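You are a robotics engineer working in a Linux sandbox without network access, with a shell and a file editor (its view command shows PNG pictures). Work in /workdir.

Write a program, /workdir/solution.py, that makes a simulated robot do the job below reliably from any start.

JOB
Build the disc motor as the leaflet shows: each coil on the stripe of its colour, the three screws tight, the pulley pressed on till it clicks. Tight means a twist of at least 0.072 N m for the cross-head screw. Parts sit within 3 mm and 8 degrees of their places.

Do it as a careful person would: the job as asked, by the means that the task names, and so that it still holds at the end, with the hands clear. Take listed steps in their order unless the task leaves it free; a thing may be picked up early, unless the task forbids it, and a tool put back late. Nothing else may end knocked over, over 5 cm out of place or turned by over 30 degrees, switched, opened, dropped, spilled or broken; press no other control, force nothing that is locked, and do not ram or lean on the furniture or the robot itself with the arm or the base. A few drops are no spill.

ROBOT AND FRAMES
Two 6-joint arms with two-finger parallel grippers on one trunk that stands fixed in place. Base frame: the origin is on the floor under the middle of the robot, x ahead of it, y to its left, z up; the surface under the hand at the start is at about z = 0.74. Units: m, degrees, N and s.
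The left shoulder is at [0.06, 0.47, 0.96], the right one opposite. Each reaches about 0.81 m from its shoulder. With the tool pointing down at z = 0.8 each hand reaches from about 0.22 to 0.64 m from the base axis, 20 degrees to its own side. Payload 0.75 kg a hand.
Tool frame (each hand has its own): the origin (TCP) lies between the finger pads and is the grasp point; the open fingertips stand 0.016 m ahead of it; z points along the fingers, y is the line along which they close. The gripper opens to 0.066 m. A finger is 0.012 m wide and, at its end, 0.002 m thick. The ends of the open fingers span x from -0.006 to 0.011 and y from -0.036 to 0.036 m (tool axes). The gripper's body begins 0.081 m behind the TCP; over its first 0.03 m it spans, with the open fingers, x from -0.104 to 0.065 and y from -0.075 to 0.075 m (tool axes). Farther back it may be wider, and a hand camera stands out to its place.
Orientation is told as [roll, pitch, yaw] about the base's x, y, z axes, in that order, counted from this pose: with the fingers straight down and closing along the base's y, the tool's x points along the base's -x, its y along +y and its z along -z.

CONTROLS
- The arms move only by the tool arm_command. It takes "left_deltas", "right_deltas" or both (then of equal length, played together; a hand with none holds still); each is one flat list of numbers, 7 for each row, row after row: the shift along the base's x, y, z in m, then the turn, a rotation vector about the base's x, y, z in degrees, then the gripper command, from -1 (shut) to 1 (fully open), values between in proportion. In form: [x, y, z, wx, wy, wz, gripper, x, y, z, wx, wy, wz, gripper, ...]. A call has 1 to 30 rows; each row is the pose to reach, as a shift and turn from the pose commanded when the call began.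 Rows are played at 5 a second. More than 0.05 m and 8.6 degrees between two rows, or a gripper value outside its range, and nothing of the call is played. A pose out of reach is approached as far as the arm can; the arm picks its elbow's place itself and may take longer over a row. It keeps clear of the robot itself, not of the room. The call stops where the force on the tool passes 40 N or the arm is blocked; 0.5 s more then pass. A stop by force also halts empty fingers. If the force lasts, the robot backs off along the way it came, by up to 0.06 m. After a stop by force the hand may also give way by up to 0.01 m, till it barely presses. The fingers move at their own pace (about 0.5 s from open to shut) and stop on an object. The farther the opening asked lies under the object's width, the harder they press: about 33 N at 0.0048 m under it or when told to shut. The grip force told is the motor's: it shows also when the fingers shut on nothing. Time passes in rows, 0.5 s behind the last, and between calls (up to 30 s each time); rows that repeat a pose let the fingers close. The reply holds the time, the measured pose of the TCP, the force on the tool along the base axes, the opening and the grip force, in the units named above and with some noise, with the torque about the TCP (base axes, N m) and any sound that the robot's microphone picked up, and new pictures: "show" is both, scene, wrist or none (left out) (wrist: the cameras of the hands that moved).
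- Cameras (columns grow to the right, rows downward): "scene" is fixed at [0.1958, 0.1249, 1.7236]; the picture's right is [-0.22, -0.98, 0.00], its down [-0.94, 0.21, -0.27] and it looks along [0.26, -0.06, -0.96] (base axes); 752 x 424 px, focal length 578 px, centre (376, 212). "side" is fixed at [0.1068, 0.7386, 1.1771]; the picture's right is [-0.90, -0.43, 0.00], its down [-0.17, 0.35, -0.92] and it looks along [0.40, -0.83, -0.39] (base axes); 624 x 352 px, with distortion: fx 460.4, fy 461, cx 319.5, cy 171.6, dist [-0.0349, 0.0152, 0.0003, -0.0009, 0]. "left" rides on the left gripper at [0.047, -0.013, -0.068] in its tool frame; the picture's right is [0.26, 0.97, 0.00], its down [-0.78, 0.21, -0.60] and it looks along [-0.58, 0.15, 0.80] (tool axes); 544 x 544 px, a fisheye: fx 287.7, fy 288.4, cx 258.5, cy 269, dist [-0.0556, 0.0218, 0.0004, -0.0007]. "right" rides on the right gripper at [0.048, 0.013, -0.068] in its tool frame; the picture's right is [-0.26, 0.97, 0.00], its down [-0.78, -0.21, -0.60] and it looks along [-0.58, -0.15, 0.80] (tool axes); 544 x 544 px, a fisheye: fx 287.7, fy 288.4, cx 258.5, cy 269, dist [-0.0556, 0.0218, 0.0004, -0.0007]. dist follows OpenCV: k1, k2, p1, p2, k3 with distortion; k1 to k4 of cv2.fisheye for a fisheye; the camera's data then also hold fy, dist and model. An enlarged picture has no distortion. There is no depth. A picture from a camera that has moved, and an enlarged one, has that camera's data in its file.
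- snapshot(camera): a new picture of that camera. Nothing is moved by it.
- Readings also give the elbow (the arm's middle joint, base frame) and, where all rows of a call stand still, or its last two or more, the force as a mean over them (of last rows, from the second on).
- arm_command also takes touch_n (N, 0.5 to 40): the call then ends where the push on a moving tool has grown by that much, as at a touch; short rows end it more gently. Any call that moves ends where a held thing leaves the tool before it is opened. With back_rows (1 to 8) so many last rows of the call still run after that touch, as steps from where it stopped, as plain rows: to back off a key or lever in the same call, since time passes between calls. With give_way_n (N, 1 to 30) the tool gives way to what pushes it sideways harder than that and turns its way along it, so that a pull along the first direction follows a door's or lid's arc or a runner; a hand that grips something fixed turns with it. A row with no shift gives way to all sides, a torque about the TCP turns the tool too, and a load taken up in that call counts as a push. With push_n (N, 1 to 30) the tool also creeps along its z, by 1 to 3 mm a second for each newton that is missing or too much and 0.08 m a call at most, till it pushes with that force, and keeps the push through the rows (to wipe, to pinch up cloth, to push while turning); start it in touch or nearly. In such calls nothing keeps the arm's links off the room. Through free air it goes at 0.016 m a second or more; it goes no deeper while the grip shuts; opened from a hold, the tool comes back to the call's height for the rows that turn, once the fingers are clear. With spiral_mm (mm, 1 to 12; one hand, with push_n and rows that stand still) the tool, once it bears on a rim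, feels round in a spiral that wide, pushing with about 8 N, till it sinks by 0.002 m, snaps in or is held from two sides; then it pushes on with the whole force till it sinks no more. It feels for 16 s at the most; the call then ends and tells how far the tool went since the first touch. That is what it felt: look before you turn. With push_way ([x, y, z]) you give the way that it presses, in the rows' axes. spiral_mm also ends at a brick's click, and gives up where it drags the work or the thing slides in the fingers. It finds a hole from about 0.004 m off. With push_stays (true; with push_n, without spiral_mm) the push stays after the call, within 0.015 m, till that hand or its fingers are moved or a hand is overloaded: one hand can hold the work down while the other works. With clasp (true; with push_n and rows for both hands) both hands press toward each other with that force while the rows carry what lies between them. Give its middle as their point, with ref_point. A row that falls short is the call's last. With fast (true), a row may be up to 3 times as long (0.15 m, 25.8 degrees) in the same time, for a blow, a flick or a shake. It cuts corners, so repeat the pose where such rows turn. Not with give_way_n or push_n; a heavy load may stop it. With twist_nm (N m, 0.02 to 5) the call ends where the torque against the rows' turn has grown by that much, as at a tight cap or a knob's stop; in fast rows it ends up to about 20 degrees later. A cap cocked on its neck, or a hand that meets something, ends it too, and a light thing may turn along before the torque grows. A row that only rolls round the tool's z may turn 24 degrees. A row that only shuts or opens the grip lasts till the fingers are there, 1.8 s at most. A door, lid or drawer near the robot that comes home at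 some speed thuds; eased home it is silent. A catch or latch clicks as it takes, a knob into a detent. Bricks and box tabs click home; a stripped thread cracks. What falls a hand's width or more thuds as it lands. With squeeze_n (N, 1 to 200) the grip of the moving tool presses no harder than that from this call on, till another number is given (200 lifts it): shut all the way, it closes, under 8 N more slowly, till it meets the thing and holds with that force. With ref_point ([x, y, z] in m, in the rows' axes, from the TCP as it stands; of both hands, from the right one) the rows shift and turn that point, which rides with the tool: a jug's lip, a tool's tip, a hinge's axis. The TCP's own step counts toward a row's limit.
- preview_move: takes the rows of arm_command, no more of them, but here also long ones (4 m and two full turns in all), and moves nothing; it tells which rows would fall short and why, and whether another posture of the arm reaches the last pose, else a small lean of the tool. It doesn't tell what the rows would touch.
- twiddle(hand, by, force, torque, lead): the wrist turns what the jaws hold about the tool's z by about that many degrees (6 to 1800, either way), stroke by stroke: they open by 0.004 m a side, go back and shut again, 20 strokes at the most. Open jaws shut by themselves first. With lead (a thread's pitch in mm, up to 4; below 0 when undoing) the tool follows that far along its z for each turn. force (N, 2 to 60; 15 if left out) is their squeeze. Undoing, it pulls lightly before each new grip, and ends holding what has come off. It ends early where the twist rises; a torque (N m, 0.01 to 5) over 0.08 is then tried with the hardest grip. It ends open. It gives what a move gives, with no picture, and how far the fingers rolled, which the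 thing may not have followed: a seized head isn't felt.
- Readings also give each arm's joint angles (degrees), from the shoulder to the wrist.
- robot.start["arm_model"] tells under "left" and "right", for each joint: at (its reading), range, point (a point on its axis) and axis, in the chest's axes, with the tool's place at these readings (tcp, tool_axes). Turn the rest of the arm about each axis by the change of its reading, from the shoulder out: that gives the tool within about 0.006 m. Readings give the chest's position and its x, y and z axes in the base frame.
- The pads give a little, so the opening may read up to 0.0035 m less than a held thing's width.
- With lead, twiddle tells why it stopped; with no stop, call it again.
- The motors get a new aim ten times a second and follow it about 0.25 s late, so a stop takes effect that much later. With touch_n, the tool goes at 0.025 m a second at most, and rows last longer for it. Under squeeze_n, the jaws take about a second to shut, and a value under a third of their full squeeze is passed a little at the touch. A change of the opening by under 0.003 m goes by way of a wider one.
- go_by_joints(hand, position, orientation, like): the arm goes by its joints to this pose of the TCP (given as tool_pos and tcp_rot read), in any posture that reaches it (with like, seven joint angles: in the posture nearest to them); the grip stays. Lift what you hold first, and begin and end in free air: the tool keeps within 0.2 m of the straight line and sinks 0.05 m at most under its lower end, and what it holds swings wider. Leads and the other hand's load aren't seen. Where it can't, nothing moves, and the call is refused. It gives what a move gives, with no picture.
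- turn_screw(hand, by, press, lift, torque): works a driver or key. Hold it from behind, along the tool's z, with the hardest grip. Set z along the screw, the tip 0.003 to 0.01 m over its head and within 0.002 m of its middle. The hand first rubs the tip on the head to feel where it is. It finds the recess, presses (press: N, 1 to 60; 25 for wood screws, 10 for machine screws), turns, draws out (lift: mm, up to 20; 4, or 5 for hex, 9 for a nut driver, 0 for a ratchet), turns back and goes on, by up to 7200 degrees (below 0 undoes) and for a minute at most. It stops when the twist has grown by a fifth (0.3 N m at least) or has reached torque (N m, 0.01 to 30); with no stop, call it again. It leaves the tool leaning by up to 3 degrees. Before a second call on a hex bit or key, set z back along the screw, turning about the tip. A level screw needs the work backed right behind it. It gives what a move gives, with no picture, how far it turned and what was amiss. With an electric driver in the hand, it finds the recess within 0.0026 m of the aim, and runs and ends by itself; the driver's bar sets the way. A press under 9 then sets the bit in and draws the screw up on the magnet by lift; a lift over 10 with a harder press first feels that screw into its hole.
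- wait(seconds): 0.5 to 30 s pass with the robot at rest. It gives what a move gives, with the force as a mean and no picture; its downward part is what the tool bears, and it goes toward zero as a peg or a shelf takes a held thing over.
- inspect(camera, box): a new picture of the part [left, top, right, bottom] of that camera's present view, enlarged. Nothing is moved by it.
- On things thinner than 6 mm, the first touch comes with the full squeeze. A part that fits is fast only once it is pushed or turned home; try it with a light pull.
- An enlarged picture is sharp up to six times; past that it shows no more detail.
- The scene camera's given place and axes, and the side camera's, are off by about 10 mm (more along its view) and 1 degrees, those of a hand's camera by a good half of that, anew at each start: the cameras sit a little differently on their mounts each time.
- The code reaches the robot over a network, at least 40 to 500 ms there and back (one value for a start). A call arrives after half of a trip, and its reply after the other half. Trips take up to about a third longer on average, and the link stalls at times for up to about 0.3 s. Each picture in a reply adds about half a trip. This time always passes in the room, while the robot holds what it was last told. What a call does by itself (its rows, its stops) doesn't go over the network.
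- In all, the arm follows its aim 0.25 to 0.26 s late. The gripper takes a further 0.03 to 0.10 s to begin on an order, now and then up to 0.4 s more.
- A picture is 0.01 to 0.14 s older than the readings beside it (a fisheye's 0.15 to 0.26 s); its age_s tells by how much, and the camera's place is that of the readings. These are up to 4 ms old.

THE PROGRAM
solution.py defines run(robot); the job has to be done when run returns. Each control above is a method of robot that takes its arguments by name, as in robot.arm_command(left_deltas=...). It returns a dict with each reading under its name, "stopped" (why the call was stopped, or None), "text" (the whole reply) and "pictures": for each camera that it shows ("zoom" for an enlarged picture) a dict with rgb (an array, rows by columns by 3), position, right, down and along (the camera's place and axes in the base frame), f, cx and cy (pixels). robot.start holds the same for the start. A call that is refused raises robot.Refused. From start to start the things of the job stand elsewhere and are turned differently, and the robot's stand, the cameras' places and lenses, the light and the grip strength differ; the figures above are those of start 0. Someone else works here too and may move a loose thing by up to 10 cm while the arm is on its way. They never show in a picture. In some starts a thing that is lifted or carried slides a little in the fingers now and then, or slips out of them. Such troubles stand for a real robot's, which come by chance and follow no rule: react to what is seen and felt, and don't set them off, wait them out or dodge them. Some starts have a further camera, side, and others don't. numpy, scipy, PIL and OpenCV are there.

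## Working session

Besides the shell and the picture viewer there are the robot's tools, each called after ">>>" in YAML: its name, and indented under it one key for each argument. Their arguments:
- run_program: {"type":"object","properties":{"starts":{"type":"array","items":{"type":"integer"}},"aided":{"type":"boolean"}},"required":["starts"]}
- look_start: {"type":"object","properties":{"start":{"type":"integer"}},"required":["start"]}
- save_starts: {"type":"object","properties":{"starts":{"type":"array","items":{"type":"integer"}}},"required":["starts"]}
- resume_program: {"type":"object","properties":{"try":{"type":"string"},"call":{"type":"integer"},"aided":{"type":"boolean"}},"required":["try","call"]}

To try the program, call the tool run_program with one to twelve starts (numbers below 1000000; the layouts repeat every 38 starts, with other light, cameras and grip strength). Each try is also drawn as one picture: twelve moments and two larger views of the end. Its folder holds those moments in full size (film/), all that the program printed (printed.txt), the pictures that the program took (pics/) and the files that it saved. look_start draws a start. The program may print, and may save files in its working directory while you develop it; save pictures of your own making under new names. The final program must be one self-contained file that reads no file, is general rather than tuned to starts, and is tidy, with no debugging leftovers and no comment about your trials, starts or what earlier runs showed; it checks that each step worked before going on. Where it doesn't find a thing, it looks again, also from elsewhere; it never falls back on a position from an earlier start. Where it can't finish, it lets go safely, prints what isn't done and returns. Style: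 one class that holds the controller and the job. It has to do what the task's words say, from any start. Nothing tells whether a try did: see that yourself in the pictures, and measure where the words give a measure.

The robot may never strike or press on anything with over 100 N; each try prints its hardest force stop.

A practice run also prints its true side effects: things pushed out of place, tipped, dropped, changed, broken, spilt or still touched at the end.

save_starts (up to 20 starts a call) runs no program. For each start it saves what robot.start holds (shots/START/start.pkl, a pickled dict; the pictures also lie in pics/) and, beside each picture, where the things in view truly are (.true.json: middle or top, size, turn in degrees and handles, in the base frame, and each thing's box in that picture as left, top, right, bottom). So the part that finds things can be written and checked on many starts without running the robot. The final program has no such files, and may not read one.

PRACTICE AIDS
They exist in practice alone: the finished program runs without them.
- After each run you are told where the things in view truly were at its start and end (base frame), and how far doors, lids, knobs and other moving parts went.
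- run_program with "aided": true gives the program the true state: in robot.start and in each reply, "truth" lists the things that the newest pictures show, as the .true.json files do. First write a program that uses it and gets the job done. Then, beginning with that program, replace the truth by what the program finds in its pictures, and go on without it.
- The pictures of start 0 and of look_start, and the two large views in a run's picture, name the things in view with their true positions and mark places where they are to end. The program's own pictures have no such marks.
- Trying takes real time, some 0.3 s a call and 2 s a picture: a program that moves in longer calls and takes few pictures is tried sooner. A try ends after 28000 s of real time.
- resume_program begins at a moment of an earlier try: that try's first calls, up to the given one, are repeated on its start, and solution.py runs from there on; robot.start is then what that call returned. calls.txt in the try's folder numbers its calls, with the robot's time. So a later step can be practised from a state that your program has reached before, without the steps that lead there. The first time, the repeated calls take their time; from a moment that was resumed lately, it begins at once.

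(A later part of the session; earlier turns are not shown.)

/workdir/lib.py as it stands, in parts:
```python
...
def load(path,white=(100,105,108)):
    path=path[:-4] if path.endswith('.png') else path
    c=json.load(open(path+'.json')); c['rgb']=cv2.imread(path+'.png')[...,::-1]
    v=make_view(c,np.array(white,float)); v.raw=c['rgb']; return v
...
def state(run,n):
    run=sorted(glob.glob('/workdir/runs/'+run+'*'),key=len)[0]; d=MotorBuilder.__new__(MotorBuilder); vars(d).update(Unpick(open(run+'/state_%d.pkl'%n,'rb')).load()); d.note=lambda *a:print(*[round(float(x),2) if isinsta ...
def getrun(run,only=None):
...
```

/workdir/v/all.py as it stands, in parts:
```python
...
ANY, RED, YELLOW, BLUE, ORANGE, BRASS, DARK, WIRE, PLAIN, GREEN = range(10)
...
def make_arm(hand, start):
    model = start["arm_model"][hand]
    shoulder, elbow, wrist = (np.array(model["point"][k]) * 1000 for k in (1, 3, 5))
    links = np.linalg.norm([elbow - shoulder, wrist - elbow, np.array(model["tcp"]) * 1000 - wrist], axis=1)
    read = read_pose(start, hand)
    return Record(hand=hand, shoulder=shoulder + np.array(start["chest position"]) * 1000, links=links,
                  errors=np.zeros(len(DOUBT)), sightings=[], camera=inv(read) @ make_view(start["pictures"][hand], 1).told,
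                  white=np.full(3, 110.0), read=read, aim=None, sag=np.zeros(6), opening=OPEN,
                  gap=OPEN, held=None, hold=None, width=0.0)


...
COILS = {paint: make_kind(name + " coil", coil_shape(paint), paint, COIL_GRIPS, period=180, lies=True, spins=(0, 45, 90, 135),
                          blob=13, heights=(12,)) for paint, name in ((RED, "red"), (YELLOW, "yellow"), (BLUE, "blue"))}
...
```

View /workdir/v/a.png

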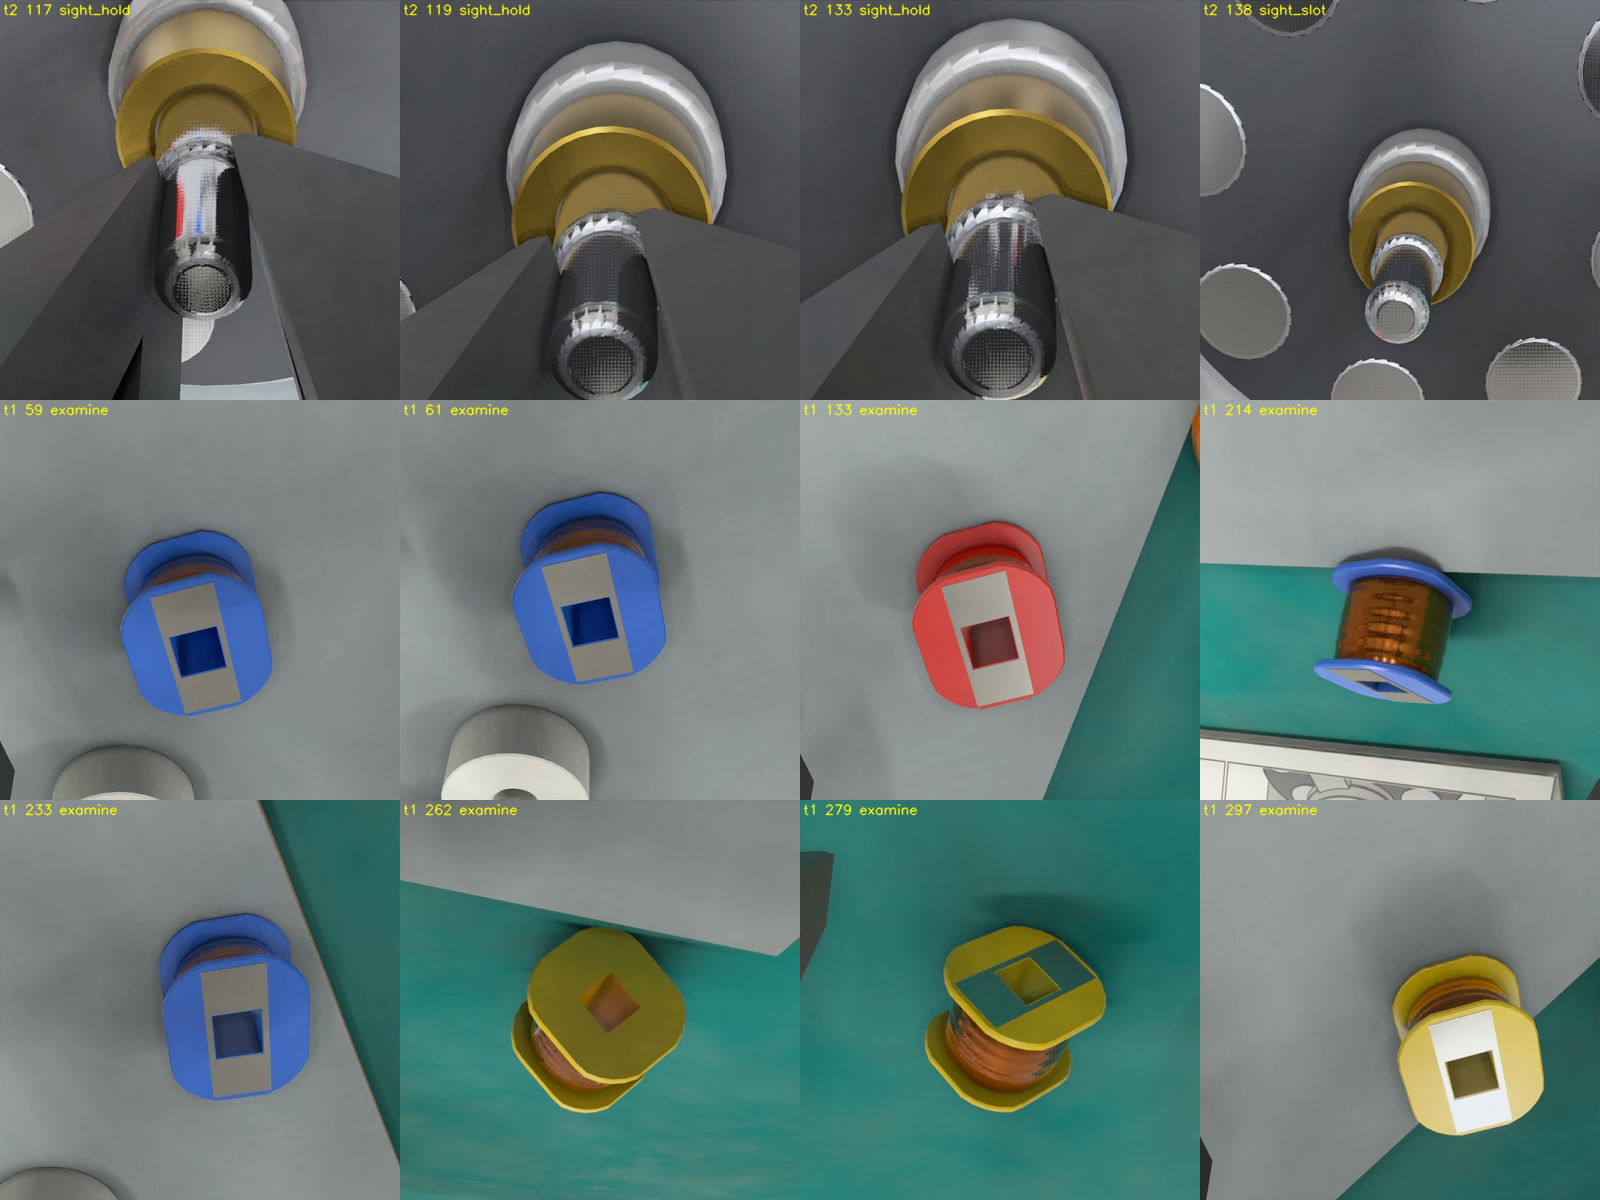

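```bash
cd /workdir && python3 - <<'EOF'
exec(open('lib.py').read())
L=getrun('029_start1',(1,))
for c in L.calls[276:294]:
    r=c[3]; k=c[2]; h='left'
    d=np.array(k.get('left_deltas',[0]*7)).reshape(-1,7)
    print(c[0],c[1],len(d),(d[-1]*[1000,1000,1000,1,1,1,1]).round(1),r.get(h+'_tool_pos'),r.get(h+'_tcp_rot'),r.get(h+'_finger_gap'),r.get(h+'_wrist_force'),r.get('stopped'), 'thud' in r['text'])
print(np.array(L.calls[279][2]['left_deltas']).reshape(-1,7)*[1000,1000,1000,1,1,1,1])
d=state('029_start1',276)
th=[t for t in d.things if t.kind is COILS[YELLOW] and not t.fitted][0]
print(th.at, d.base)
EOF
ls runs/029_start1/film | head -20
```

```text
277 arm_command 23 [-25.7   7.   11.1  25.3 -33.6 143.4   1. ] [0.4342, 0.2141, 0.7843] [6.9, -3.0, -51.3] 0.0658 [10.6, -7.4, -6.0] None False
278 arm_command 9 [-23.9   6.7  -8.5 -11.4  -5.8  29.7   1. ] [0.4112, 0.2226, 0.7802] [1.9, -15.0, -20.4] 0.0658 [2.7, -1.6, -2.2] None False
279 inspect 1 [0 0 0 0 0 0 0] None None None None None False
280 arm_command 8 [  9.2  -2.6 -35.3  -5.6   1.9  -1.    0.3] [0.4099, 0.223, 0.7577] [-1.0, -15.6, -20.0] 0.0421 [-1.1, -0.4, 1.5] stopped in row 5 (left hand): the force on the tool passed its limit at 40 N (the readings are from after the stop); the commanded pose is now the measured one False
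281 go_by_joints 1 [0 0 0 0 0 0 0] [0.4098, 0.2229, 0.7577] [-1.0, -15.6, -20.2] 0.0422 [-3.9, 3.2, -0.3] None False
282 arm_command 3 [17.2 -8.6  4.2 -1.1 -1.5  0.2  0.3] [0.4291, 0.2137, 0.7623] [-1.7, -17.3, -19.1] 0.0418 [1.3, -1.9, -0.8] None False
283 arm_command 3 [-0.2 -0.1  0.   0.1  0.4  0.3  0.3] [0.4275, 0.2145, 0.7614] [-1.7, -16.7, -19.1] 0.0418 [-3.5, 1.7, -2.6] None False
284 arm_command 2 [ 0.  0.  0.  0.  0.  0. -1.] [0.4289, 0.2147, 0.7621] [-1.5, -17.0, -19.3] 0.0263 [0.4, -0.5, 1.1] None False
285 arm_command 7 [ 1.1  1.5 29.5  0.2 -0.   0.  -1. ] [0.4296, 0.2146, 0.792] [-1.7, -17.0, -19.1] 0.0263 [0.5, -2.4, -1.8] None False
286 inspect 1 [0 0 0 0 0 0 0] None None None None None False
287 arm_command 25 [ -95.7 -204.2  109.4   90.2   -9.  -122.8   -1. ] [0.3362, 0.0121, 0.9008] [1.8, 51.4, -164.4] 0.0263 [-3.1, 14.4, 1.7] None False
288 arm_command 7 [  -1.8   -6.8 -103.3    0.8   -0.6   -2.    -1. ] [0.3356, 0.0045, 0.8538] [0.1, 52.6, -167.8] 0.0263 [-0.3, 1.5, 2.9] None False
289 arm_command 16 [  0.1  -0.4 -17.8   0.    0.   -0.2  -1. ] [0.3356, 0.0031, 0.8521] [-0.7, 52.6, -168.6] 0.0263 [-1.4, 6.6, 3.8] None False
290 arm_command 4 [ 0.3 -1.2 75.2  0.2  0.   0.4 -1. ] [0.3359, 0.0029, 0.9093] [-3.5, 52.7, -170.7] 0.0263 [0.7, -0.3, -5.6] None False
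291 arm_command 2 [0. 0. 0. 0. 0. 0. 0.] [0.3353, 0.0019, 0.9104] [-3.3, 52.5, -170.6] 0.0341 [0.6, 0.3, -5.1] None True
292 arm_command 8 [-27.   -5.2  80.6   1.4   0.4   0.2   0. ] [0.3076, -0.0073, 0.9987] [-4.6, 52.6, -171.4] 0.0341 [1.0, -7.5, -0.6] None False
293 arm_command 1 [0. 0. 0. 0. 0. 0. 1.] [0.3076, -0.0073, 0.9988] [-4.6, 52.6, -171.5] 0.0655 [0.1, -0.6, -2.1] None False
294 arm_command 23 [125.3 479.7  40.1 -67.2  -4.4 134.7   1. ] [0.4374, 0.4732, 1.0446] [5.1, 3.7, -18.6] 0.0655 [12.6, -1.2, 3.6] None False
[[  0.     0.     0.     0.     0.     0.     0.27]
 [ -3.77   4.14 -22.88  -0.89  -0.26   0.07   0.27]
 [  0.28   2.14 -27.56  -2.21   0.4   -0.22   0.27]
 [  6.32  -0.9  -34.52  -4.21   1.37  -0.66   0.27]
 [  9.36  -2.45 -38.02  -5.21   1.87  -0.88   0.27]
 [ 10.57  -3.05 -39.37  -5.61   2.05  -0.97   0.27]
 [ 10.57  -3.05 -39.37  -5.61   2.05  -0.97   0.27]
 [  9.23  -2.62 -35.26  -5.61   1.93  -1.05   0.27]]
[[  0.21  -0.18  -0.96 432.08]
 [  0.73  -0.62   0.28 197.1 ]
 [ -0.64  -0.77   0.   753.89]
 [  0.     0.     0.     1.  ]] [[   1.     -0.05    0.    496.68]
 [   0.05    1.      0.   -180.06]
 [   0.      0.      1.    749.  ]
 [   0.      0.      0.      1.  ]]
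00_0s.png
01_28s.png
02_57s.png
03_83s.png
04_139s.png
05_192s.png
06_271s.png
07_340s.png
08_444s.png
09_553s.png
10_723s.png
11_878s.png
```

```bash
cd /workdir && python3 - <<'EOF'
exec(open('lib.py').read())
L=getrun('029_start1',(1,))
for n in (276,277,278,287,288,289,290):
    c=L.calls[n-1]; print(n,[l for l in c[3]['text'].split('\n') if not l.startswith(('right','chest'))]); print()
S=pickle.load(open('shots/1/start.pkl','rb')); print(S['arm_model']['left']['range'],S['arm_model']['left']['at'])
import collections,re
C=collections.Counter()
for run in ('029_start0','029_start1','029_start2','029_start9'):
    L=getrun(run,(1,))
    for c in L.calls:
        for l in c[3]['text'].split('\n'):
            C[re.sub(r'[-\d.]+','#',l)[:200]]+=1
for k,v in C.most_common(): print(v,k)
print(L.calls[40][3].keys())
EOF
```

```text
276 ['time_s: 675.7', 'left_tool_pos: [0.4606, 0.2049, 0.779]', 'left_tcp_rot: [-4.3, -35.7, 164.5]', 'left_wrist_force: [-16.9, 10.2, 2.6]', 'left_mean force: [-18.11, 11.16, 3.07]', 'left_wrist_torque: [-0.14, -0.12, 0.06]', 'left_finger_gap: 0.0658', 'left_finger_force: 0.1', 'left_joint angles: [31.4, 70.4, 0.0, 31.9, 5.5, 113.2, -165.0]', 'left_elbow: [0.319, 0.3136, 1.0045]', "left joints allow a turn about the tool's z of: [10.0, -340.0]"]

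277 ['time_s: 685.6', 'left_tool_pos: [0.4342, 0.2141, 0.7843]', 'left_tcp_rot: [6.9, -3.0, -51.3]', 'left_wrist_force: [10.6, -7.4, -6.0]', 'left_wrist_torque: [0.07, 0.14, 0.05]', 'left_finger_gap: 0.0658', 'left_finger_force: 0.1', 'left_joint angles: [37.0, 32.6, 0.0, 98.8, -8.5, 44.3, -8.4]', 'left_elbow: [0.2307, 0.3422, 1.1802]', "left joints allow a turn about the tool's z of: [160.0, -180.0]"]

278 ['time_s: 688.1', 'left_tool_pos: [0.4112, 0.2226, 0.7802]', 'left_tcp_rot: [1.9, -15.0, -20.4]', 'left_wrist_force: [2.7, -1.6, -2.2]', 'left_wrist_torque: [-0.06, -0.06, -0.03]', 'left_finger_gap: 0.0658', 'left_finger_force: 0.1', 'left_joint angles: [38.1, 26.6, 0.0, 113.0, -13.7, 27.4, 29.3]', 'left_elbow: [0.2091, 0.3548, 1.2026]', "left joints allow a turn about the tool's z of: [200.0, -140.0]"]

287 ['time_s: 705.6', 'left_tool_pos: [0.3362, 0.0121, 0.9008]', 'left_tcp_rot: [1.8, 51.4, -164.4]', 'left_wrist_force: [-3.1, 14.4, 1.7]', 'left_wrist_torque: [-0.16, 0.15, -0.1]', 'left_finger_gap: 0.0263', 'left_finger_force: 22.4', 'left_joint angles: [75.9, 39.7, 0.0, 75.5, -54.5, 74.0, -68.9]', 'left_elbow: [0.1163, 0.2405, 1.1537]', "left joints allow a turn about the tool's z of: [100.0, -240.0]", 'stops so far: 1, the hardest at 40 N']

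288 ['time_s: 706.8', 'left_tool_pos: [0.3356, 0.0045, 0.8538]', 'left_tcp_rot: [0.1, 52.6, -167.8]', 'left_wrist_force: [-0.3, 1.5, 2.9]', 'left_wrist_torque: [0.15, 0.09, 0.23]', 'left_finger_gap: 0.0263', 'left_finger_force: 22.0', 'left_joint angles: [76.4, 45.4, 0.0, 75.4, -57.2, 70.9, -65.4]', 'left_elbow: [0.1192, 0.2224, 1.1268]', "left hand out of reach, approached as far as the arm can: row 2 (row 2: the arm would meet the robot's body; short by 0.017 m and 0.0 degrees)", "left joints allow a turn about the tool's z of: [110.0, -240.0]", 'stops so far: 1, the hardest at 40 N']

289 ['time_s: 709.5', 'left_tool_pos: [0.3356, 0.0031, 0.8521]', 'left_tcp_rot: [-0.7, 52.6, -168.6]', 'left_wrist_force: [-1.4, 6.6, 3.8]', 'left_wrist_torque: [0.15, 0.05, 0.21]', 'left_finger_gap: 0.0263', 'left_finger_force: 22.3', 'left_joint angles: [76.5, 45.9, 0.0, 74.7, -57.2, 71.0, -66.0]', 'left_elbow: [0.1171, 0.2214, 1.1275]', "left hand out of reach, approached as far as the arm can: row 10 (row 10: the arm would meet the robot's body; short by 0.008 m and 0.0 degrees)", "left joints allow a turn about the tool's z of: [110.0, -240.0]", 'stops so far: 1, the hardest at 40 N']

290 ['time_s: 711.1', 'left_tool_pos: [0.3359, 0.0029, 0.9093]', 'left_tcp_rot: [-3.5, 52.7, -170.7]', 'left_wrist_force: [0.7, -0.3, -5.6]', 'left_mean force: [0.63, -0.15, -6.06]', 'left_wrist_torque: [-0.11, -0.02, -0.17]', 'left_finger_gap: 0.0263', 'left_finger_force: 22.2', 'left_joint angles: [76.5, 41.3, 0.0, 71.5, -55.0, 76.6, -74.1]', 'left_elbow: [0.1177, 0.2312, 1.1477]', "left joints allow a turn about the tool's z of: [100.0, -250.0]", 'stops so far: 1, the hardest at 40 N']

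[[-175.0, 175.0], [-104.0, 70.0], [0.0, 0.0], [2.0, 178.0], [-175.0, 175.0], [-105.0, 126.0], [-175.0, 175.0]] [56.06, 36.29, 0.0, 46.36, -0.02, 98.48, 55.75]
1175 time_s: #
1175 left_tool_pos: [#, #, #]
1175 left_tcp_rot: [#, #, #]
1175 left_wrist_force: [#, #, #]
1175 left_wrist_torque: [#, #, #]
1175 left_finger_gap: #
1175 left_finger_force: #
1175 left_joint angles: [#, #, #, #, #, #, #]
1175 left_elbow: [#, #, #]
1175 right_tool_pos: [#, #, #]
1175 right_tcp_rot: [#, #, #]
1175 right_wrist_force: [#, #, #]
1175 right_wrist_torque: [#, #, #]
1175 right_finger_gap: #
1175 right_finger_force: #
1175 right_joint angles: [#, #, #, #, #, #, #]
1175 right_elbow: [#, #, #]
1175 chest position: [#, #, #]
1175 chest axes: [[#, #, #], [#, #, #], [#, #, #]]
685 right joints allow a turn about the tool's z of: [#, #]
481 left joints allow a turn about the tool's z of: [#, #]
242 # times; it has an f, cx and cy of its own
234 taken
161 left_mean force: [#, #, #]
161 right_mean force: [#, #, #]
82 stops so far: #, the hardest at # N
2 left hand out of reach, approached as far as the arm can: row # (row #: the arm would meet the robot's body; short by # m and # degrees)
1 left hand out of reach, approached as far as the arm can: row # (row #: joint # at its end (# is at the shoulder); short by # m and # degrees)
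1 stopped in row # (left hand): the force on the tool passed its limit at # N (the readings are from after the stop); the commanded pose is now the measured one
1 heard: thud
dict_keys(['stopped', 'text', 'time_s', 'left_tool_pos', 'left_tcp_rot', 'left_wrist_force', 'left_mean force', 'left_wrist_torque', 'left_finger_gap', 'left_finger_force', 'left_joint angles', 'left_elbow', 'right_tool_pos', 'right_tcp_rot', 'right_wrist_force', 'right_mean force', 'right_wrist_torque', 'right_finger_gap', 'right_finger_force', 'right_joint angles', 'right_elbow', "left joints allow a turn about the tool's z of", 'chest position', 'chest axes'])
```

```bash
cd /workdir && python3 - <<'EOF'
exec(open('lib.py').read())
for run in ('029_start0','029_start1','029_start2','029_start9'):
    L=getrun(run,(1,))
    F={h:[c[3][h+'_finger_force'] for c in L.calls if c[3].get(h+'_finger_force',0)>17] for h in ('left','right')}
    print(run,{h:(np.median(f) if f else None) for h,f in F.items()})
    for c in L.calls:
        for l in c[3]['text'].split('\n'):
            if 'out of reach' in l: print('  ',c[0],l,c[3]['left_joint angles'])
EOF
ls runs; cat x5.py x6.py | head -70
```

```text
029_start0 {'left': np.float64(32.95), 'right': np.float64(33.0)}
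029_start1 {'left': np.float64(22.0), 'right': np.float64(22.0)}
   275 left hand out of reach, approached as far as the arm can: row 3 (row 3: joint 2 at its end (1 is at the shoulder); short by 0.01 m and 0.0 degrees) [31.4, 70.4, 0.0, 31.9, 5.6, 113.2, -164.9]
   288 left hand out of reach, approached as far as the arm can: row 2 (row 2: the arm would meet the robot's body; short by 0.017 m and 0.0 degrees) [76.4, 45.4, 0.0, 75.4, -57.2, 70.9, -65.4]
   289 left hand out of reach, approached as far as the arm can: row 10 (row 10: the arm would meet the robot's body; short by 0.008 m and 0.0 degrees) [76.5, 45.9, 0.0, 74.7, -57.2, 71.0, -66.0]
029_start2 {'left': None, 'right': np.float64(19.9)}
029_start9 {'left': np.float64(20.9), 'right': np.float64(21.0)}
002_start0
004_start0
005_start0
006_start3
006_start4
006_start5
006_start9
007_start3
007_start9
008_start3
008_start9
009_start3
010_start0
010_start22
010_start5
011_start0
012_start0
013_start0
013_start5
014_start0
014_start5
015_start0
016_start0
017_start0
018_start0
019_start0
020_start0
021_start0
022_start3
022_start5
022_start9
023_start0
024_start0
025_start0
026_start0
027_start0
028_start1
028_start13
028_start14
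028_start16
028_start19
028_start21
028_start22
028_start5
028_start8
028_start9
029_start0
029_start1
029_start2
029_start9
def txt(r): return [l for l in r['text'].split('\n') if not any(k in l for k in ('_tool_pos','_tcp_rot','joint ang','elbow','chest','left_','time_s','finger_'))]
BOSS=placed(lathe([(2.96, 5.51), (2.96, 0), (10.5, 0), (10.5, 5.51), (2.96, 5.51)], PLAIN, 24),spun(0,(0,0,-5.5)))
HEAD=lathe([(0,5.9),(4.68, 5.9), (4.68, 8.3), (4.43, 9.4), (3.79, 10), (3.02, 10), (0, 7)], ANY, 24, quiet=(0, 2,3,6))
def see(d,arm,h):
    view=d.look(arm,d.seat[:3,3],20)
    mouth=shifted(d.seat,UP*5.9)
    b=fit(BOSS,mouth,[view_with(view,screens=np.r_[view.screens,apply(shifted(d.seat,UP*h),SCREW.shape.faces)])],firmness((2,2,.3),.3),(3,1.5,.7),300)
    seat=shifted(b.at,-UP*5.9)
    fs=[fit(HEAD,shifted(seat,UP*z),[view],firmness((.2,.2,1),1),(1,.6),200) for z in np.arange(0,8,1.)]
    f=max(fs,key=lambda f:f.score)
    d.note('screw',b.score,(b.at-mouth)[:3,3],f.score,f.count,(inv(seat)@f.at)[:3,3],np.array([g.score for g in fs])); return f.at
def experiment(d):
    arm=d.arms[0]; thing=arm.held
    d.grip(arm,26); arm.held=None
    d.take_over(arm)
    thing.at=see(d,arm,5)
    rot=tool_of(arm)[:3,:3]; rot=swing(rot[:,2],-UP)@rot
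    point=TIP*(0,1,1)-UP*2; head=apply(thing.at,UP*7.8)
    d.glide(arm,pose(rot,head-rot@point))
    d.settle(arm,point,head,.9,(-1.2,.8))
    d.note('at head',apply(tool_of(arm),point)-head, angle(tool_of(arm)[:3,2],-UP))
    d.checkpoint('at head')
    for k in range(5):
        r=d.call('twiddle',hand='right',by=720,force=10,lead=0.8,torque=0.09)
        d.note('twiddle',apply(tool_of(arm),point)-head,arm.gap,np.degrees(joints(arm,arm.read)),txt(r))
        see(d,arm,3)
        if r['stopped'] and 'nothing' in r['stopped']: break
    d.checkpoint('end')
exec(open('/workdir/x5.py').read().split('def experiment')[0])
def roll(d,arm,by,opening,hold=0,pace=23.5,**k):
    n=int(abs(by)/pace)+1; z=arm.aim[:3,2]
    rows=[[0,0,0,*(z*by*min(1,i/n)),2*opening/OPEN-1] for i in range(1,n+1+hold)]
    r=d.call('arm_command',**{arm.hand+'_deltas':np.ravel(rows).tolist()},**k)
    arm.aim=arm.aim@spun(by); arm.opening=opening
    q=joints(arm,arm.read)
    d.note('roll',int(by),'q6',np.degrees(q[5]),'gap',arm.gap,'F',r[arm.hand+'_finger_force'],'tq',float(np.array(r[arm.hand+'_wrist_torque'])@z),'lag',np.degrees(joints(arm,arm.aim)-q)[3:],apply(tool_of(arm),d.point)-d.head,np.array(r[arm.hand+'_wrist_force']),[k for k in r if 'mean' in k])
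    if r['stopped']: d.take_over(arm)
    return r
def experiment(d):
    arm=d.arms[0]
    d.head=d.head-UP*1.2
    d.settle(arm,d.point,d.head,1.3,(-.8,.5),3)
    d.grip(arm,0,squeeze_n=14)
    roll(d,arm,300,0,twist_nm=.1)
    for sq in (14,20,27,200):
        d.grip(arm,17)
        roll(d,arm,-20-np.degrees(joints(arm,arm.aim)[5]),17)
        d.settle(arm,d.point,d.head,1.0,(-.8,.5),3)
        see(d,arm,0)
        d.grip(arm,0,squeeze_n=sq)
        for k in range(5): roll(d,arm,(2,2,4,8,8)[k],0,hold=1)
    d.grip(arm,17)
    roll(d,arm,-20-np.degrees(joints(arm,arm.aim)[5]),17)
    see(d,arm,0)
    d.checkpoint('tight')
```

```bash
cd /workdir && for r in 020 021 023 024 025 026 027; do echo == $r; grep -h 'roll\|twiddle\|screw' runs/${r}_start0/notes.txt | cut -c1-170 | tail -32; done | head -130; python3 -c "
import pickle
for s in range(26):
    S=pickle.load(open('/workdir/shots/%d/start.pkl'%s,'rb')); print(s,[k for k in S if 'grip' in k or 'force' in k][:0],end=' ')
print(S.keys())"
```

```text
== 020
333 t393 screw 0.56 [ 0.93 -0.28  1.37] 0.6 140 [0.54 0.29 2.99] [0.12 0.21 0.23 0.57 0.59 0.6  0.28 0.24]
338 t438 STOP/SOUND twiddle the twist at the wrist rose to the torque asked for []
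338 t438 twiddle [0.36 1.06 1.18] 36.0 [ 41.79 -39.22  62.76   0.63  63.69 126.06] ['right_wrist_force: [-0.5, -1.9, 0.2]', 'right_mean force: [-1.72, -1.92, -0.38]', 'ri
339 t438 screw 0.32 [ 2.72 -0.27  1.5 ] 0.48 138 [ 0.29 -0.54  2.74] [0.12 0.23 0.24 0.45 0.48 0.31 0.27 0.19]
340 t474 STOP/SOUND twiddle the twist at the wrist rose to the torque asked for []
340 t474 twiddle [ 0.43 -0.21 -1.79] 15.2 [ 42.01 -38.65  62.31  -0.24  64.23 115.22] ['right_wrist_force: [-1.2, -1.6, 0.0]', 'right_mean force: [-1.4, -1.26, -0.58]', '
341 t474 screw 0.27 [ 2.83 -0.28  0.89] 0.6 138 [ 0.26 -0.63  3.06] [0.13 0.22 0.26 0.6  0.6  0.6  0.35 0.28]
342 t535 twiddle [-2.15 -1.38 -2.44] 55.9 [ 41.39 -39.17  63.42   1.63  63.56 175.27] ['right_wrist_force: [4.4, 3.8, -0.2]', 'right_mean force: [2.82, 2.94, -0.92]', 'ri
343 t535 screw 0.28 [ 2.33 -0.71  1.2 ] 0.46 139 [-0.31 -0.53  2.12] [0.15 0.19 0.26 0.46 0.46 0.23 0.19 0.19]
344 t553 STOP/SOUND twiddle the grip shut on nothing []
344 t553 twiddle [-1.05 -2.67 -1.91] 8.0 [ 41.29 -39.12  63.21   1.38  63.85 143.81] ['right_wrist_force: [-9.4, -8.0, 0.1]', 'right_mean force: [-9.63, -8.09, 0.57]', 'r
345 t553 screw 0.21 [ 2.54 -0.17  0.24] 0.58 111 [-0.1  -0.55  3.23] [0.11 0.12 0.15 0.58 0.55 0.56 0.34 0.21]
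== 021
338 t399 roll -162.21 gap 16.4 F 0.1 tq -0.02 lag [-0.05 -2.06 -0.43 -0.05 -0.29 -0.27] [1.24 0.14 3.39] [ 8.5  7.8 -5.3] None
340 t403 roll 300 gap 7.4 F 24.0 tq 0.05 lag [-0.22 -1.84 -0.72 -0.13 -0.04  0.47] [-0.1   1.41  3.98] [2.2 2.8 0.3] None
342 t408 roll -300 gap 17.8 F 0.1 tq -0.04 lag [-0.06 -1.83 -0.52  0.09  0.19 -0.21] [2.89 0.99 5.04] [ 1.2  0.5 -5.5] None
343 t408 screw 0.41 [ 1.28 -0.53  1.52] 0.74 138 [-0.67 -0.59  2.4 ] [0.1  0.29 0.29 0.74 0.73 0.73 0.27 0.26]
345 t412 roll 300 gap 0.1 F 26.6 tq -0.02 lag [-0.05 -1.65 -0.58  0.14  0.23  0.12] [3.23 1.   6.42] [ 9.7  8.9 -3.3] None
347 t417 roll -300 gap 16.9 F 0.1 tq -0.03 lag [-0.08 -1.51 -0.66  0.11  0.24 -0.34] [2.94 1.11 7.22] [ 2.2  1.2 -4.6] None
348 t417 screw 0.35 [ 1.56 -1.44  1.53] 0.73 139 [-0.75 -0.52  2.39] [0.09 0.29 0.29 0.73 0.73 0.72 0.24 0.24]
350 t422 roll 300 gap 0.0 F 6.2 tq -0.01 lag [-0.09 -1.44 -0.47  0.13 -0.1   0.39] [2.95 1.18 8.83] [-0.4  0.6 -2.1] None
352 t426 roll -300 gap 17.2 F 0.2 tq 0.0 lag [-0.01 -1.46 -0.32 -0.    0.03 -0.53] [4.07 1.83 9.39] [ 4.6  4.  -2.4] None
353 t426 screw 0.11 [1.82 1.57 0.11] 0.15 139 [-0.02  0.16  6.75] [0.1  0.09 0.08 0.08 0.12 0.12 0.12 0.15]
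355 t431 roll 300 gap 0.0 F 3.3 tq -0.03 lag [-0.03 -1.32 -0.43  0.1  -0.03  0.55] [ 3.78  1.3  10.1 ] [ 6.2  5.3 -1.1] None
357 t435 roll -300 gap 17.2 F 0.1 tq -0.06 lag [-0.01 -1.33 -0.33  0.13 -0.06 -0.28] [ 4.3   1.4  10.49] [ 2.3  1.7 -0.7] None
358 t435 screw 0.1 [ 1.33  0.03 -0.15] 0.25 139 [ 0.17 -0.23  3.65] [0.13 0.11 0.15 0.25 0.25 0.23 0.22 0.21]
360 t440 roll 300 gap 0.0 F 5.1 tq -0.02 lag [-0.02 -1.24 -0.39 -0.05  0.1   0.42] [ 4.21  2.27 11.06] [ 5.2  4.7 -0.1] None
362 t444 roll -300 gap 17.0 F 0.1 tq 0.02 lag [-0.02 -1.23 -0.67  0.04  0.02 -0.55] [2.93 0.82 9.7 ] [ 0.  -0.6 -1.5] None
363 t444 screw 0.34 [ 1.73 -1.12  1.38] 0.75 139 [-0.73 -0.5   2.35] [0.07 0.27 0.29 0.74 0.75 0.74 0.24 0.24]
365 t449 roll 300 gap 0.0 F 0.1 tq -0.0 lag [-0.01 -1.21 -0.46  0.02 -0.15  0.3 ] [ 3.45  1.11 10.9 ] [ 2.8  1.9 -0.8] None
367 t453 roll -300 gap 17.0 F 0.1 tq -0.01 lag [ 0.   -1.15 -0.52  0.02  0.15 -0.51] [ 4.21  1.66 11.17] [-1.  -2.7 -2.5] None
368 t453 screw 0.09 [1.71 1.43 0.1 ] 0.13 140 [-0.06  0.02  6.19] [0.09 0.08 0.08 0.06 0.07 0.1  0.13 0.13]
370 t458 roll 300 gap 0.1 F 1.2 tq -0.02 lag [-0.03 -1.19 -0.26  0.01 -0.39  0.58] [ 3.56  1.5  12.1 ] [ 5.   4.3 -0.3] None
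372 t462 roll -300 gap 17.2 F 0.1 tq -0.01 lag [-0.02 -1.11 -0.42  0.1  -0.04 -0.37] [ 4.22  1.52 11.98] [ 0.8  0.6 -1.8] None
373 t462 screw 0.12 [ 1.64  0.73 -0.19] 0.17 140 [ 0.1  -0.15  7.04] [0.1  0.1  0.1  0.12 0.11 0.15 0.14 0.17]
375 t467 roll 300 gap 0.1 F 3.8 tq 0.01 lag [ 0.   -1.04 -0.46  0.06 -0.2   0.39] [ 3.78  1.11 12.49] [-0.6 -1.4  0.9] None
377 t471 roll -300 gap 17.0 F 0.0 tq -0.02 lag [-0.01 -1.06 -0.37  0.02  0.13 -0.32] [ 4.86  2.37 12.75] [0.7 1.3 0.3] None
378 t471 screw 0.11 [ 1.76  0.57 -0.35] 0.21 140 [ 0.09 -0.03  7.3 ] [0.09 0.11 0.1  0.14 0.14 0.19 0.15 0.21]
380 t476 roll 300 gap 0.1 F 0.0 tq 0.0 lag [-0.04 -1.04 -0.52  0.15  0.15  0.11] [ 4.46  1.74 12.17] [ 4.   3.9 -0.9] None
382 t481 roll -300 gap 17.0 F 0.0 tq -0.04 lag [-0.04 -1.02 -0.46  0.07  0.04 -0.47] [ 4.25  1.95 12.66] [3.5 2.5 0.1] None
383 t481 screw 0.33 [ 2.21 -0.96  1.31] 0.73 139 [-0.8  -0.54  2.16] [0.08 0.27 0.26 0.73 0.73 0.73 0.25 0.23]
== 023
== 024
339 t400 roll -162 gap 16.5 F 0.1 tq -0.0 lag [ 0.01 -1.18 -0.53 -0.06  0.05 -0.36] [-0.23  0.75  1.66] [ 2.3  1.8 -1. ] None
342 t406 roll 299 gap 8.3 F 12.0 tq -0.02 lag [-0.03 -1.16 -0.47  0.02 -0.15  0.36] [-0.61 -0.2   0.29] [-8.1 -7.2 -0.8] None
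344 t410 roll -299 gap 17.2 F 0.1 tq 0.02 lag [-0.02 -1.18 -0.34 -0.07 -0.27 -0.38] [-0.52  0.11  0.69] [-3.1 -2.9 -2.2] None
345 t410 screw 0.4 [ 1.34 -1.44  1.49] 0.67 138 [-1.02 -0.27  2.74] [0.12 0.1  0.2  0.23 0.67 0.66 0.57 0.23]
347 t414 roll 300 gap 8.2 F 20.3 tq 0.03 lag [-0.12 -1.19 -0.42  0.12 -0.12  0.32] [-0.65  0.39  0.19] [2.9 2.  0.5] None
349 t418 roll -300 gap 17.0 F 0.0 tq -0.01 lag [-0.08 -1.13 -0.4   0.04 -0.09 -0.48] [-0.25  0.52  0.87] [-3.8 -3.7 -0.2] None
350 t418 screw 0.4 [ 1.57 -1.28  1.84] 0.67 139 [-1.01 -0.31  2.04] [0.08 0.2  0.24 0.67 0.66 0.46 0.28 0.17]
353 t424 roll 299 gap 8.1 F 13.1 tq 0.05 lag [-0.16 -1.23 -0.36  0.12  0.05  0.09] [-0.48  1.61  0.19] [ 4.1  3.5 -3.9] None
355 t428 roll -300 gap 17.2 F 0.0 tq 0.0 lag [-0.09 -1.2  -0.39 -0.06 -0.07 -0.25] [-0.96  1.33  0.28] [-0.5 -0.1 -1.7] None
356 t428 screw 0.13 [0.58 0.21 0.07] 0.2 138 [-0.13  0.13  5.62] [0.1  0.11 0.2  0.19 0.14 0.14 0.2  0.17]
359 t434 roll 299 gap 8.1 F 13.2 tq 0.06 lag [-0.15 -1.14 -0.6   0.08  0.13  0.33] [-0.64  0.82  0.18] [ 0.1  0.6 -0.4] None
361 t438 roll -300 gap 17.3 F 0.0 tq -0.01 lag [-0.08 -1.14 -0.43  0.06 -0.02 -0.48] [0.05 0.71 1.08] [5.4 3.8 0.2] None
362 t438 screw 0.39 [ 1.66 -1.53  1.6 ] 0.62 138 [-0.81 -0.63  0.6 ] [0.24 0.25 0.62 0.62 0.48 0.19 0.2  0.16]
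365 t444 roll 299 gap 7.8 F 24.4 tq 0.01 lag [-0.12 -1.19 -0.47  0.01  0.04  0.48] [-0.62  1.52  0.38] [-2.7 -2.1 -0.2] None
367 t448 roll -300 gap 17.0 F 0.2 tq 0.03 lag [ 0.01 -1.15 -0.4  -0.06 -0.13 -0.45] [-0.08  0.71  1.08] [-6.1 -5.3 -1.6] None
368 t448 screw 0.41 [ 1.34 -1.29  1.66] 0.58 138 [-0.67 -0.61  0.07] [0.26 0.58 0.56 0.56 0.21 0.21 0.21 0.14]
371 t454 roll 299 gap 8.3 F 14.4 tq -0.02 lag [-0.1  -1.18 -0.53  0.13  0.1   0.29] [-0.44  0.99  0.1 ] [6.5 5.5 0.2] None
373 t458 roll -300 gap 17.3 F 0.0 tq -0.01 lag [-0.08 -1.15 -0.43  0.1   0.18 -0.26] [0.3  1.51 0.77] [ 7.7  7.2 -1.4] None
374 t458 screw 0.39 [ 1.91 -0.73  0.92] 0.53 138 [-0.52 -0.43 -0.5 ] [0.52 0.53 0.53 0.2  0.21 0.21 0.19 0.11]
377 t464 roll 299 gap 8.5 F 13.1 tq -0.03 lag [-0.17 -1.2  -0.37  0.06  0.06  0.43] [-0.29  1.5   0.18] [-1.5 -1.1 -1.2] None
379 t468 roll -300 gap 17.5 F 0.0 tq 0.07 lag [-0.14 -1.19 -0.34  0.05 -0.05 -0.62] [-0.31  1.19  0.39] [-3.  -1.7 -0.9] None
380 t468 screw 0.39 [ 1.72 -1.61  1.6 ] 0.62 138 [-0.62 -0.42 -1.14] [0.62 0.62 0.6  0.21 0.17 0.16 0.15 0.1 ]
382 t473 roll 300 gap 0.0 F 22.5 tq 0.07 lag [0. 0. 0. 0. 0. 0.] [-1.64  7.17  1.53] [-0.8 -1.   0.2] stopped in row 13 (right hand): the held thing left the tool; the co
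384 t477 roll -297 gap 17.2 F 0.4 tq 0.04 lag [-0.65 -0.55  1.48  1.22 -1.74 -1.28] [-2.18  8.81  3.73] [6.4 6.3 3.3] None
385 t477 screw 0.25 [ 1.11 -1.78  1.04] 0.63 54 [-0.01 -0.44  0.09] [0.63 0.63 0.59 0.21 0.23 0.18 0.13 0.14]
390 t486 roll 297 gap 0.0 F 15.3 tq 0.04 lag [ 0.2  -1.07  0.44 -0.32 -0.33  0.88] [3.58 0.89 4.12] [12.8 13.  -1.7] None
392 t490 roll -300 gap 17.0 F 0.2 tq -0.02 lag [-0.22 -1.76  1.64  1.23 -1.47 -0.69] [5.57 0.2  4.15] [13.  11.3 -3.1] None
393 t490 screw 0.45 [ 0.58 -2.35  0.93] 0.63 138 [-0.79 -0.68 -1.66] [0.63 0.63 0.26 0.24 0.15 0.13 0.12 0.11]
== 025
385 t478 roll 300 q6 150.81 gap 6.3 F 18.5 tq 0.11 lag [0.08 0.67 0.  ] [-0.73  4.85  1.97] [-0.8  0.7 -0.1] []
387 t481 roll -170 q6 -19.68 gap 16.7 F 0.0 tq 0.06 lag [-0.01 -0.02 -0.32] [0.93 2.66 3.88] [3.  3.7 0.6] []
391 t484 screw 0.16 [-1.63 -0.69 -0.47] 0.31 139 [ 0.09 -0.15  5.31] [0.09 0.18 0.2  0.26 0.28 0.3  0.31 0.27]
393 t487 roll 2 q6 -18.11 gap 8.6 F 12.1 tq -0.06 lag [ 0.01 -0.29  0.55] [-1.1   0.7   1.58] [0.6 1.4 0.8] []
394 t488 roll 2 q6 -15.89 gap 8.6 F 12.3 tq -0.01 lag [ 0.03 -0.11  0.33] [-0.97  0.83  1.57] [2.4 2.8 0.9] []
395 t489 roll 4 q6 -11.57 gap 7.5 F 23.7 tq 0.02 lag [-0.06 -0.15  0.01] [-0.89  0.84  1.86] [-8.8 -6.9 -0.3] []
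396 t490 roll 8 q6 -3.99 gap 7.5 F 23.7 tq 0.02 lag [ 0.06 -0.24  0.43] [-0.66  0.91  2.07] [-9.7 -8.3  0.4] []
397 t491 roll 8 q6 3.71 gap 7.5 F 23.3 tq -0.09 lag [-0.05 -0.26  0.72] [-0.59  0.93  2.16] [ 0.  -0.4  0.7] []
399 t493 roll -24 q6 -19.51 gap 17.2 F 0.0 tq 0.05 lag [ 0.14 -0.28 -0.49] [-0.05  0.38  2.47] [-0.2  0.1  1.2] []
403 t497 screw 0.37 [-0.41 -0.93  1.21] 0.48 139 [-0.09  0.65 -1.37] [0.48 0.26 0.26 0.24 0.22 0.12 0.07 0.07]
405 t499 roll 2 q6 -17.95 gap 7.9 F 23.5 tq -0.01 lag [0.11 0.07 0.35] [-0.23  1.03  1.1 ] [-0.4  0.3 -0.9] []
406 t500 roll 2 q6 -16.0 gap 7.9 F 23.3 tq 0.0 lag [-0.08  0.15  0.4 ] [-0.27  1.08  1.18] [-6.2 -4.5 -0.1] []
407 t501 roll 4 q6 -12.56 gap 7.8 F 22.5 tq -0.1 lag [-0.16 -0.11  0.96] [-0.54  0.76  1.2 ] [-1.4 -0.5 -0.4] []
408 t502 roll 8 q6 -4.41 gap 7.8 F 23.3 tq -0.09 lag [-0.08  0.    0.81] [-0.3   0.86  1.19] [-1.  -0.7  1.1] []
409 t503 roll 8 q6 3.85 gap 7.7 F 22.7 tq -0.09 lag [-0.1   0.01  0.55] [-0.21  0.66  1.19] [-1.3 -0.5 -0.9] []
411 t505 roll -24 q6 -19.63 gap 16.9 F 0.1 tq -0.01 lag [ 0.1  -0.09 -0.37] [-0.08  0.3   1.41] [-3.8 -2.7 -1. ] []
415 t509 screw 0.35 [-0.18 -1.31  1.15] 0.48 139 [-0.08  0.68 -1.39] [0.48 0.28 0.25 0.23 0.2  0.15 0.1  0.08]
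417 t511 roll 2 q6 -18.54 gap 8.2 F 26.0 tq -0.1 lag [-0.08 -0.3   0.91] [0.06 1.63 1.24] [5.7 6.5 1.6] []
418 t512 roll 2 q6 -16.14 gap 8.2 F 26.0 tq -0.06 lag [-0.06 -0.15  0.51] [0.28 1.75 1.23] [9.1 9.6 3.7] []
419 t513 roll 4 q6 -11.99 gap 7.7 F 25.3 tq -0.08 lag [ 0.03 -0.11  0.35] [0.41 1.64 1.23] [10.5  8.4  2.8] []
420 t514 roll 8 q6 -4.25 gap 7.7 F 25.4 tq -0.04 lag [-0.02 -0.14  0.62] [0.7  1.54 1.53] [ 5.7  4.9 -0.9] []
421 t515 roll 8 q6 3.67 gap 7.7 F 25.4 tq -0.08 lag [ 0.05 -0.21  0.7 ] [0.8  1.32 1.54] [8.4 7.7 0.8] []
423 t517 roll -24 q6 -19.84 gap 16.8 F 0.1 tq -0.01 lag [ 0.06 -0.07 -0.16] [0.9  1.02 1.13] [ 2.6  2.6 -0.3] []
427 t521 screw 0.19 [-0.37 -1.5   0.21] 0.44 139 [0.08 0.87 0.09] [0.16 0.3  0.44 0.24 0.3  0.3  0.2  0.18]
429 t523 roll 2 q6 -18.18 gap 7.7 F 32.7 tq -0.1 lag [ 0.03 -0.1   0.44] [-0.36  1.53  1.94] [4.5 3.4 1.3] []
430 t524 roll 2 q6 -16.13 gap 7.7 F 33.1 tq -0.02 lag [-0.02 -0.13  0.39] [-0.38  1.44  2.04] [-1.4 -0.9  3.3] []
431 t525 roll 4 q6 -12.17 gap 7.6 F 33.0 tq -0.07 lag [ 0.06 -0.15  0.44] [-0.16  1.52  2.14] [4.8 4.6 0.7] []
432 t526 roll 8 q6 -4.42 gap 7.6 F 33.2 tq -0.1 lag [-0.1  -0.01  0.68] [0.02 1.48 2.22] [-2.3 -2.4 -0.4] []
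433 t527 roll 8 q6 3.34 gap 7.5 F 32.8 tq -0.19 lag [-0.13 -0.09  0.92] [0.1  1.37 2.22] [-1.8 -1.9 -0.4] []
435 t529 roll -24 q6 -19.68 gap 17.3 F 0.0 tq -0.0 lag [ 0.   -0.21 -0.32] [0.89 0.52 2.33] [-3.  -2.7 -1.2] []
436 t529 screw 0.36 [ 0.08 -0.98  1.22] 0.5 139 [-0.03  0.78 -1.58] [0.5  0.28 0.25 0.24 0.2  0.18 0.09 0.08]
== 026
== 027
437 t531 roll 40 q6 19.98 gap 17.7 F 0.2 tq 0.01 lag [0.14 0.1  0.02] [1.74 1.95 2.8 ] [ 2.   2.1 -0.2] []
438 t532 roll -40 q6 -19.7 gap 17.7 F 0.1 tq -0.03 lag [-0.01  0.08 -0.3 ] [1.18 1.78 2.7 ] [6.6 6.3 0.7] []
441 t537 roll 40 q6 19.44 gap 7.8 F 33.2 tq -0.12 lag [0.13 0.05 0.85] [0.23 0.43 1.43] [7.6 7.8 0.5] []
443 t539 roll -40 q6 -19.66 gap 16.9 F 0.1 tq 0.01 lag [ 0.01  0.05 -0.34] [-0.8   0.56  1.43] [-0.4 -0.2 -0.7] []
444 t541 roll 40 q6 19.49 gap 16.9 F 0.2 tq -0.07 lag [-0.08  0.17  0.51] [-0.59  1.    1.61] [-1.5 -1.4  0.7] []
445 t542 roll -39 q6 -19.47 gap 16.9 F 0.1 tq 0.01 lag [-0.02  0.1  -0.53] [-0.58  0.88  1.72] [ 0.5  0.  -0.6] []
448 t545 roll 40 q6 -14.8 gap 7.9 F 32.9 tq 0.14 lag [ 0.01 -0.04 35.32] [0.02 1.07 1.22] [-2.  -2.6  0.3] []
451 t548 roll -5 q6 -19.79 gap 17.0 F 0.1 tq -0.02 lag [-0.05  0.07 -0.21] [-0.06  1.6   1.51] [ 6.5  6.8 -0.5] []
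452 t550 roll 40 q6 19.88 gap 17.0 F 0.0 tq 0.02 lag [-0.18 -0.01  0.12] [0.38 2.84 3.18] [-5.9 -4.3 -0.5] []
453 t551 roll -40 q6 -19.54 gap 17.0 F 0.1 tq 0.01 lag [-0.02 -0.01 -0.46] [0.81 2.51 3.19] [2.3 2.5 0.4] []
457 t557 roll 40 q6 19.97 gap 7.6 F 32.8 tq -0.05 lag [ 0.21 -0.01  0.34] [0.14 0.53 1.23] [-2.9 -1.9 -0.8] []
459 t559 roll -40 q6 -19.81 gap 16.6 F 0.0 tq -0.02 lag [-0.21 -0.01 -0.19] [ 1.2  -0.39  1.49] [-4.2 -4.9 -1.3] []
460 t561 roll 40 q6 19.49 gap 16.6 F 0.0 tq -0.04 lag [0.03 0.08 0.51] [1.5  0.18 1.5 ] [-1.  -0.7 -1.5] []
461 t562 roll -39 q6 -19.93 gap 16.6 F 0.0 tq 0.03 lag [-0.01  0.05 -0.07] [ 1.38 -0.02  1.4 ] [ 0.9  1.5 -0.2] []
464 t567 roll 40 q6 19.63 gap 7.7 F 33.1 tq -0.07 lag [0.14 0.25 0.44] [-0.56  0.19  1.41] [-5.6 -5.   1.1] []
466 t569 roll -40 q6 -19.76 gap 16.6 F 0.0 tq 0.02 lag [ 0.    0.12 -0.24] [-0.4   0.41  1.9 ] [-4.3 -4.1 -0.8] []
467 t571 roll 40 q6 19.58 gap 16.6 F 0.0 tq 0.02 lag [-0.1   0.05  0.42] [-0.52  0.73  2.1 ] [-3.3 -2.4  0. ] []
468 t572 roll -40 q6 -19.57 gap 16.6 F 0.0 tq 0.05 lag [-0.09 -0.19 -0.43] [-0.5   1.11  3.3 ] [-6.  -5.4 -0.2] []
472 t577 roll 40 q6 19.95 gap 7.4 F 33.2 tq -0.12 lag [-0.02 -0.14  0.59] [-0.28  0.44  2.74] [-9.  -6.1  0.1] []
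474 t580 roll -40 q6 -19.73 gap 17.4 F 0.0 tq -0.0 lag [-0.04 -0.08 -0.27] [-0.06  1.06  2.43] [0.7 1.3 0.4] []
475 t581 roll 40 q6 19.88 gap 17.4 F 0.1 tq 0.01 lag [-0.02 -0.11  0.12] [-0.47  0.75  2.44] [-3.5 -3.3 -1.1] []
476 t582 roll -39 q6 -19.77 gap 17.4 F 0.1 tq -0.01 lag [-0.11 -0.21 -0.23] [-0.5   0.85  2.44] [-2.5 -2.3 -1.1] []
480 t588 roll 40 q6 18.74 gap 7.6 F 33.1 tq -0.13 lag [-0.15  0.03  1.49] [-0.42  0.23  1.46] [7.3 6.5 0.9] []
482 t590 roll -40 q6 -19.6 gap 16.9 F 0.0 tq 0.03 lag [-0.1   0.07 -0.4 ] [ 0.08 -0.18  1.55] [-4.3 -4.3 -1.2] []
0 [] 1 [] 2 [] 3 [] 4 [] 5 [] 6 [] 7 [] 8 [] 9 [] 10 [] 11 [] 12 [] 13 [] 14 [] 15 [] 16 [] 17 [] 18 [] 19 [] 20 [] 21 [] 22 [] 23 [] 24 [] 25 [] dict_keys(['stopped', 'text', 'time_s', 'left_tool_pos', 'left_tcp_rot', 'left_wrist_force', 'left_wrist_torque', 'left_finger_gap', 'left_finger_force', 'left_joint angles', 'left_elbow', 'right_tool_pos', 'right_tcp_rot', 'right_wrist_force', 'right_wrist_torque', 'right_finger_gap', 'right_finger_force', 'right_joint angles', 'right_elbow', 'chest position', 'chest axes', 'pictures', 'arm_model'])grep: runs/026_start0/notes.txt: No such file or directory
```

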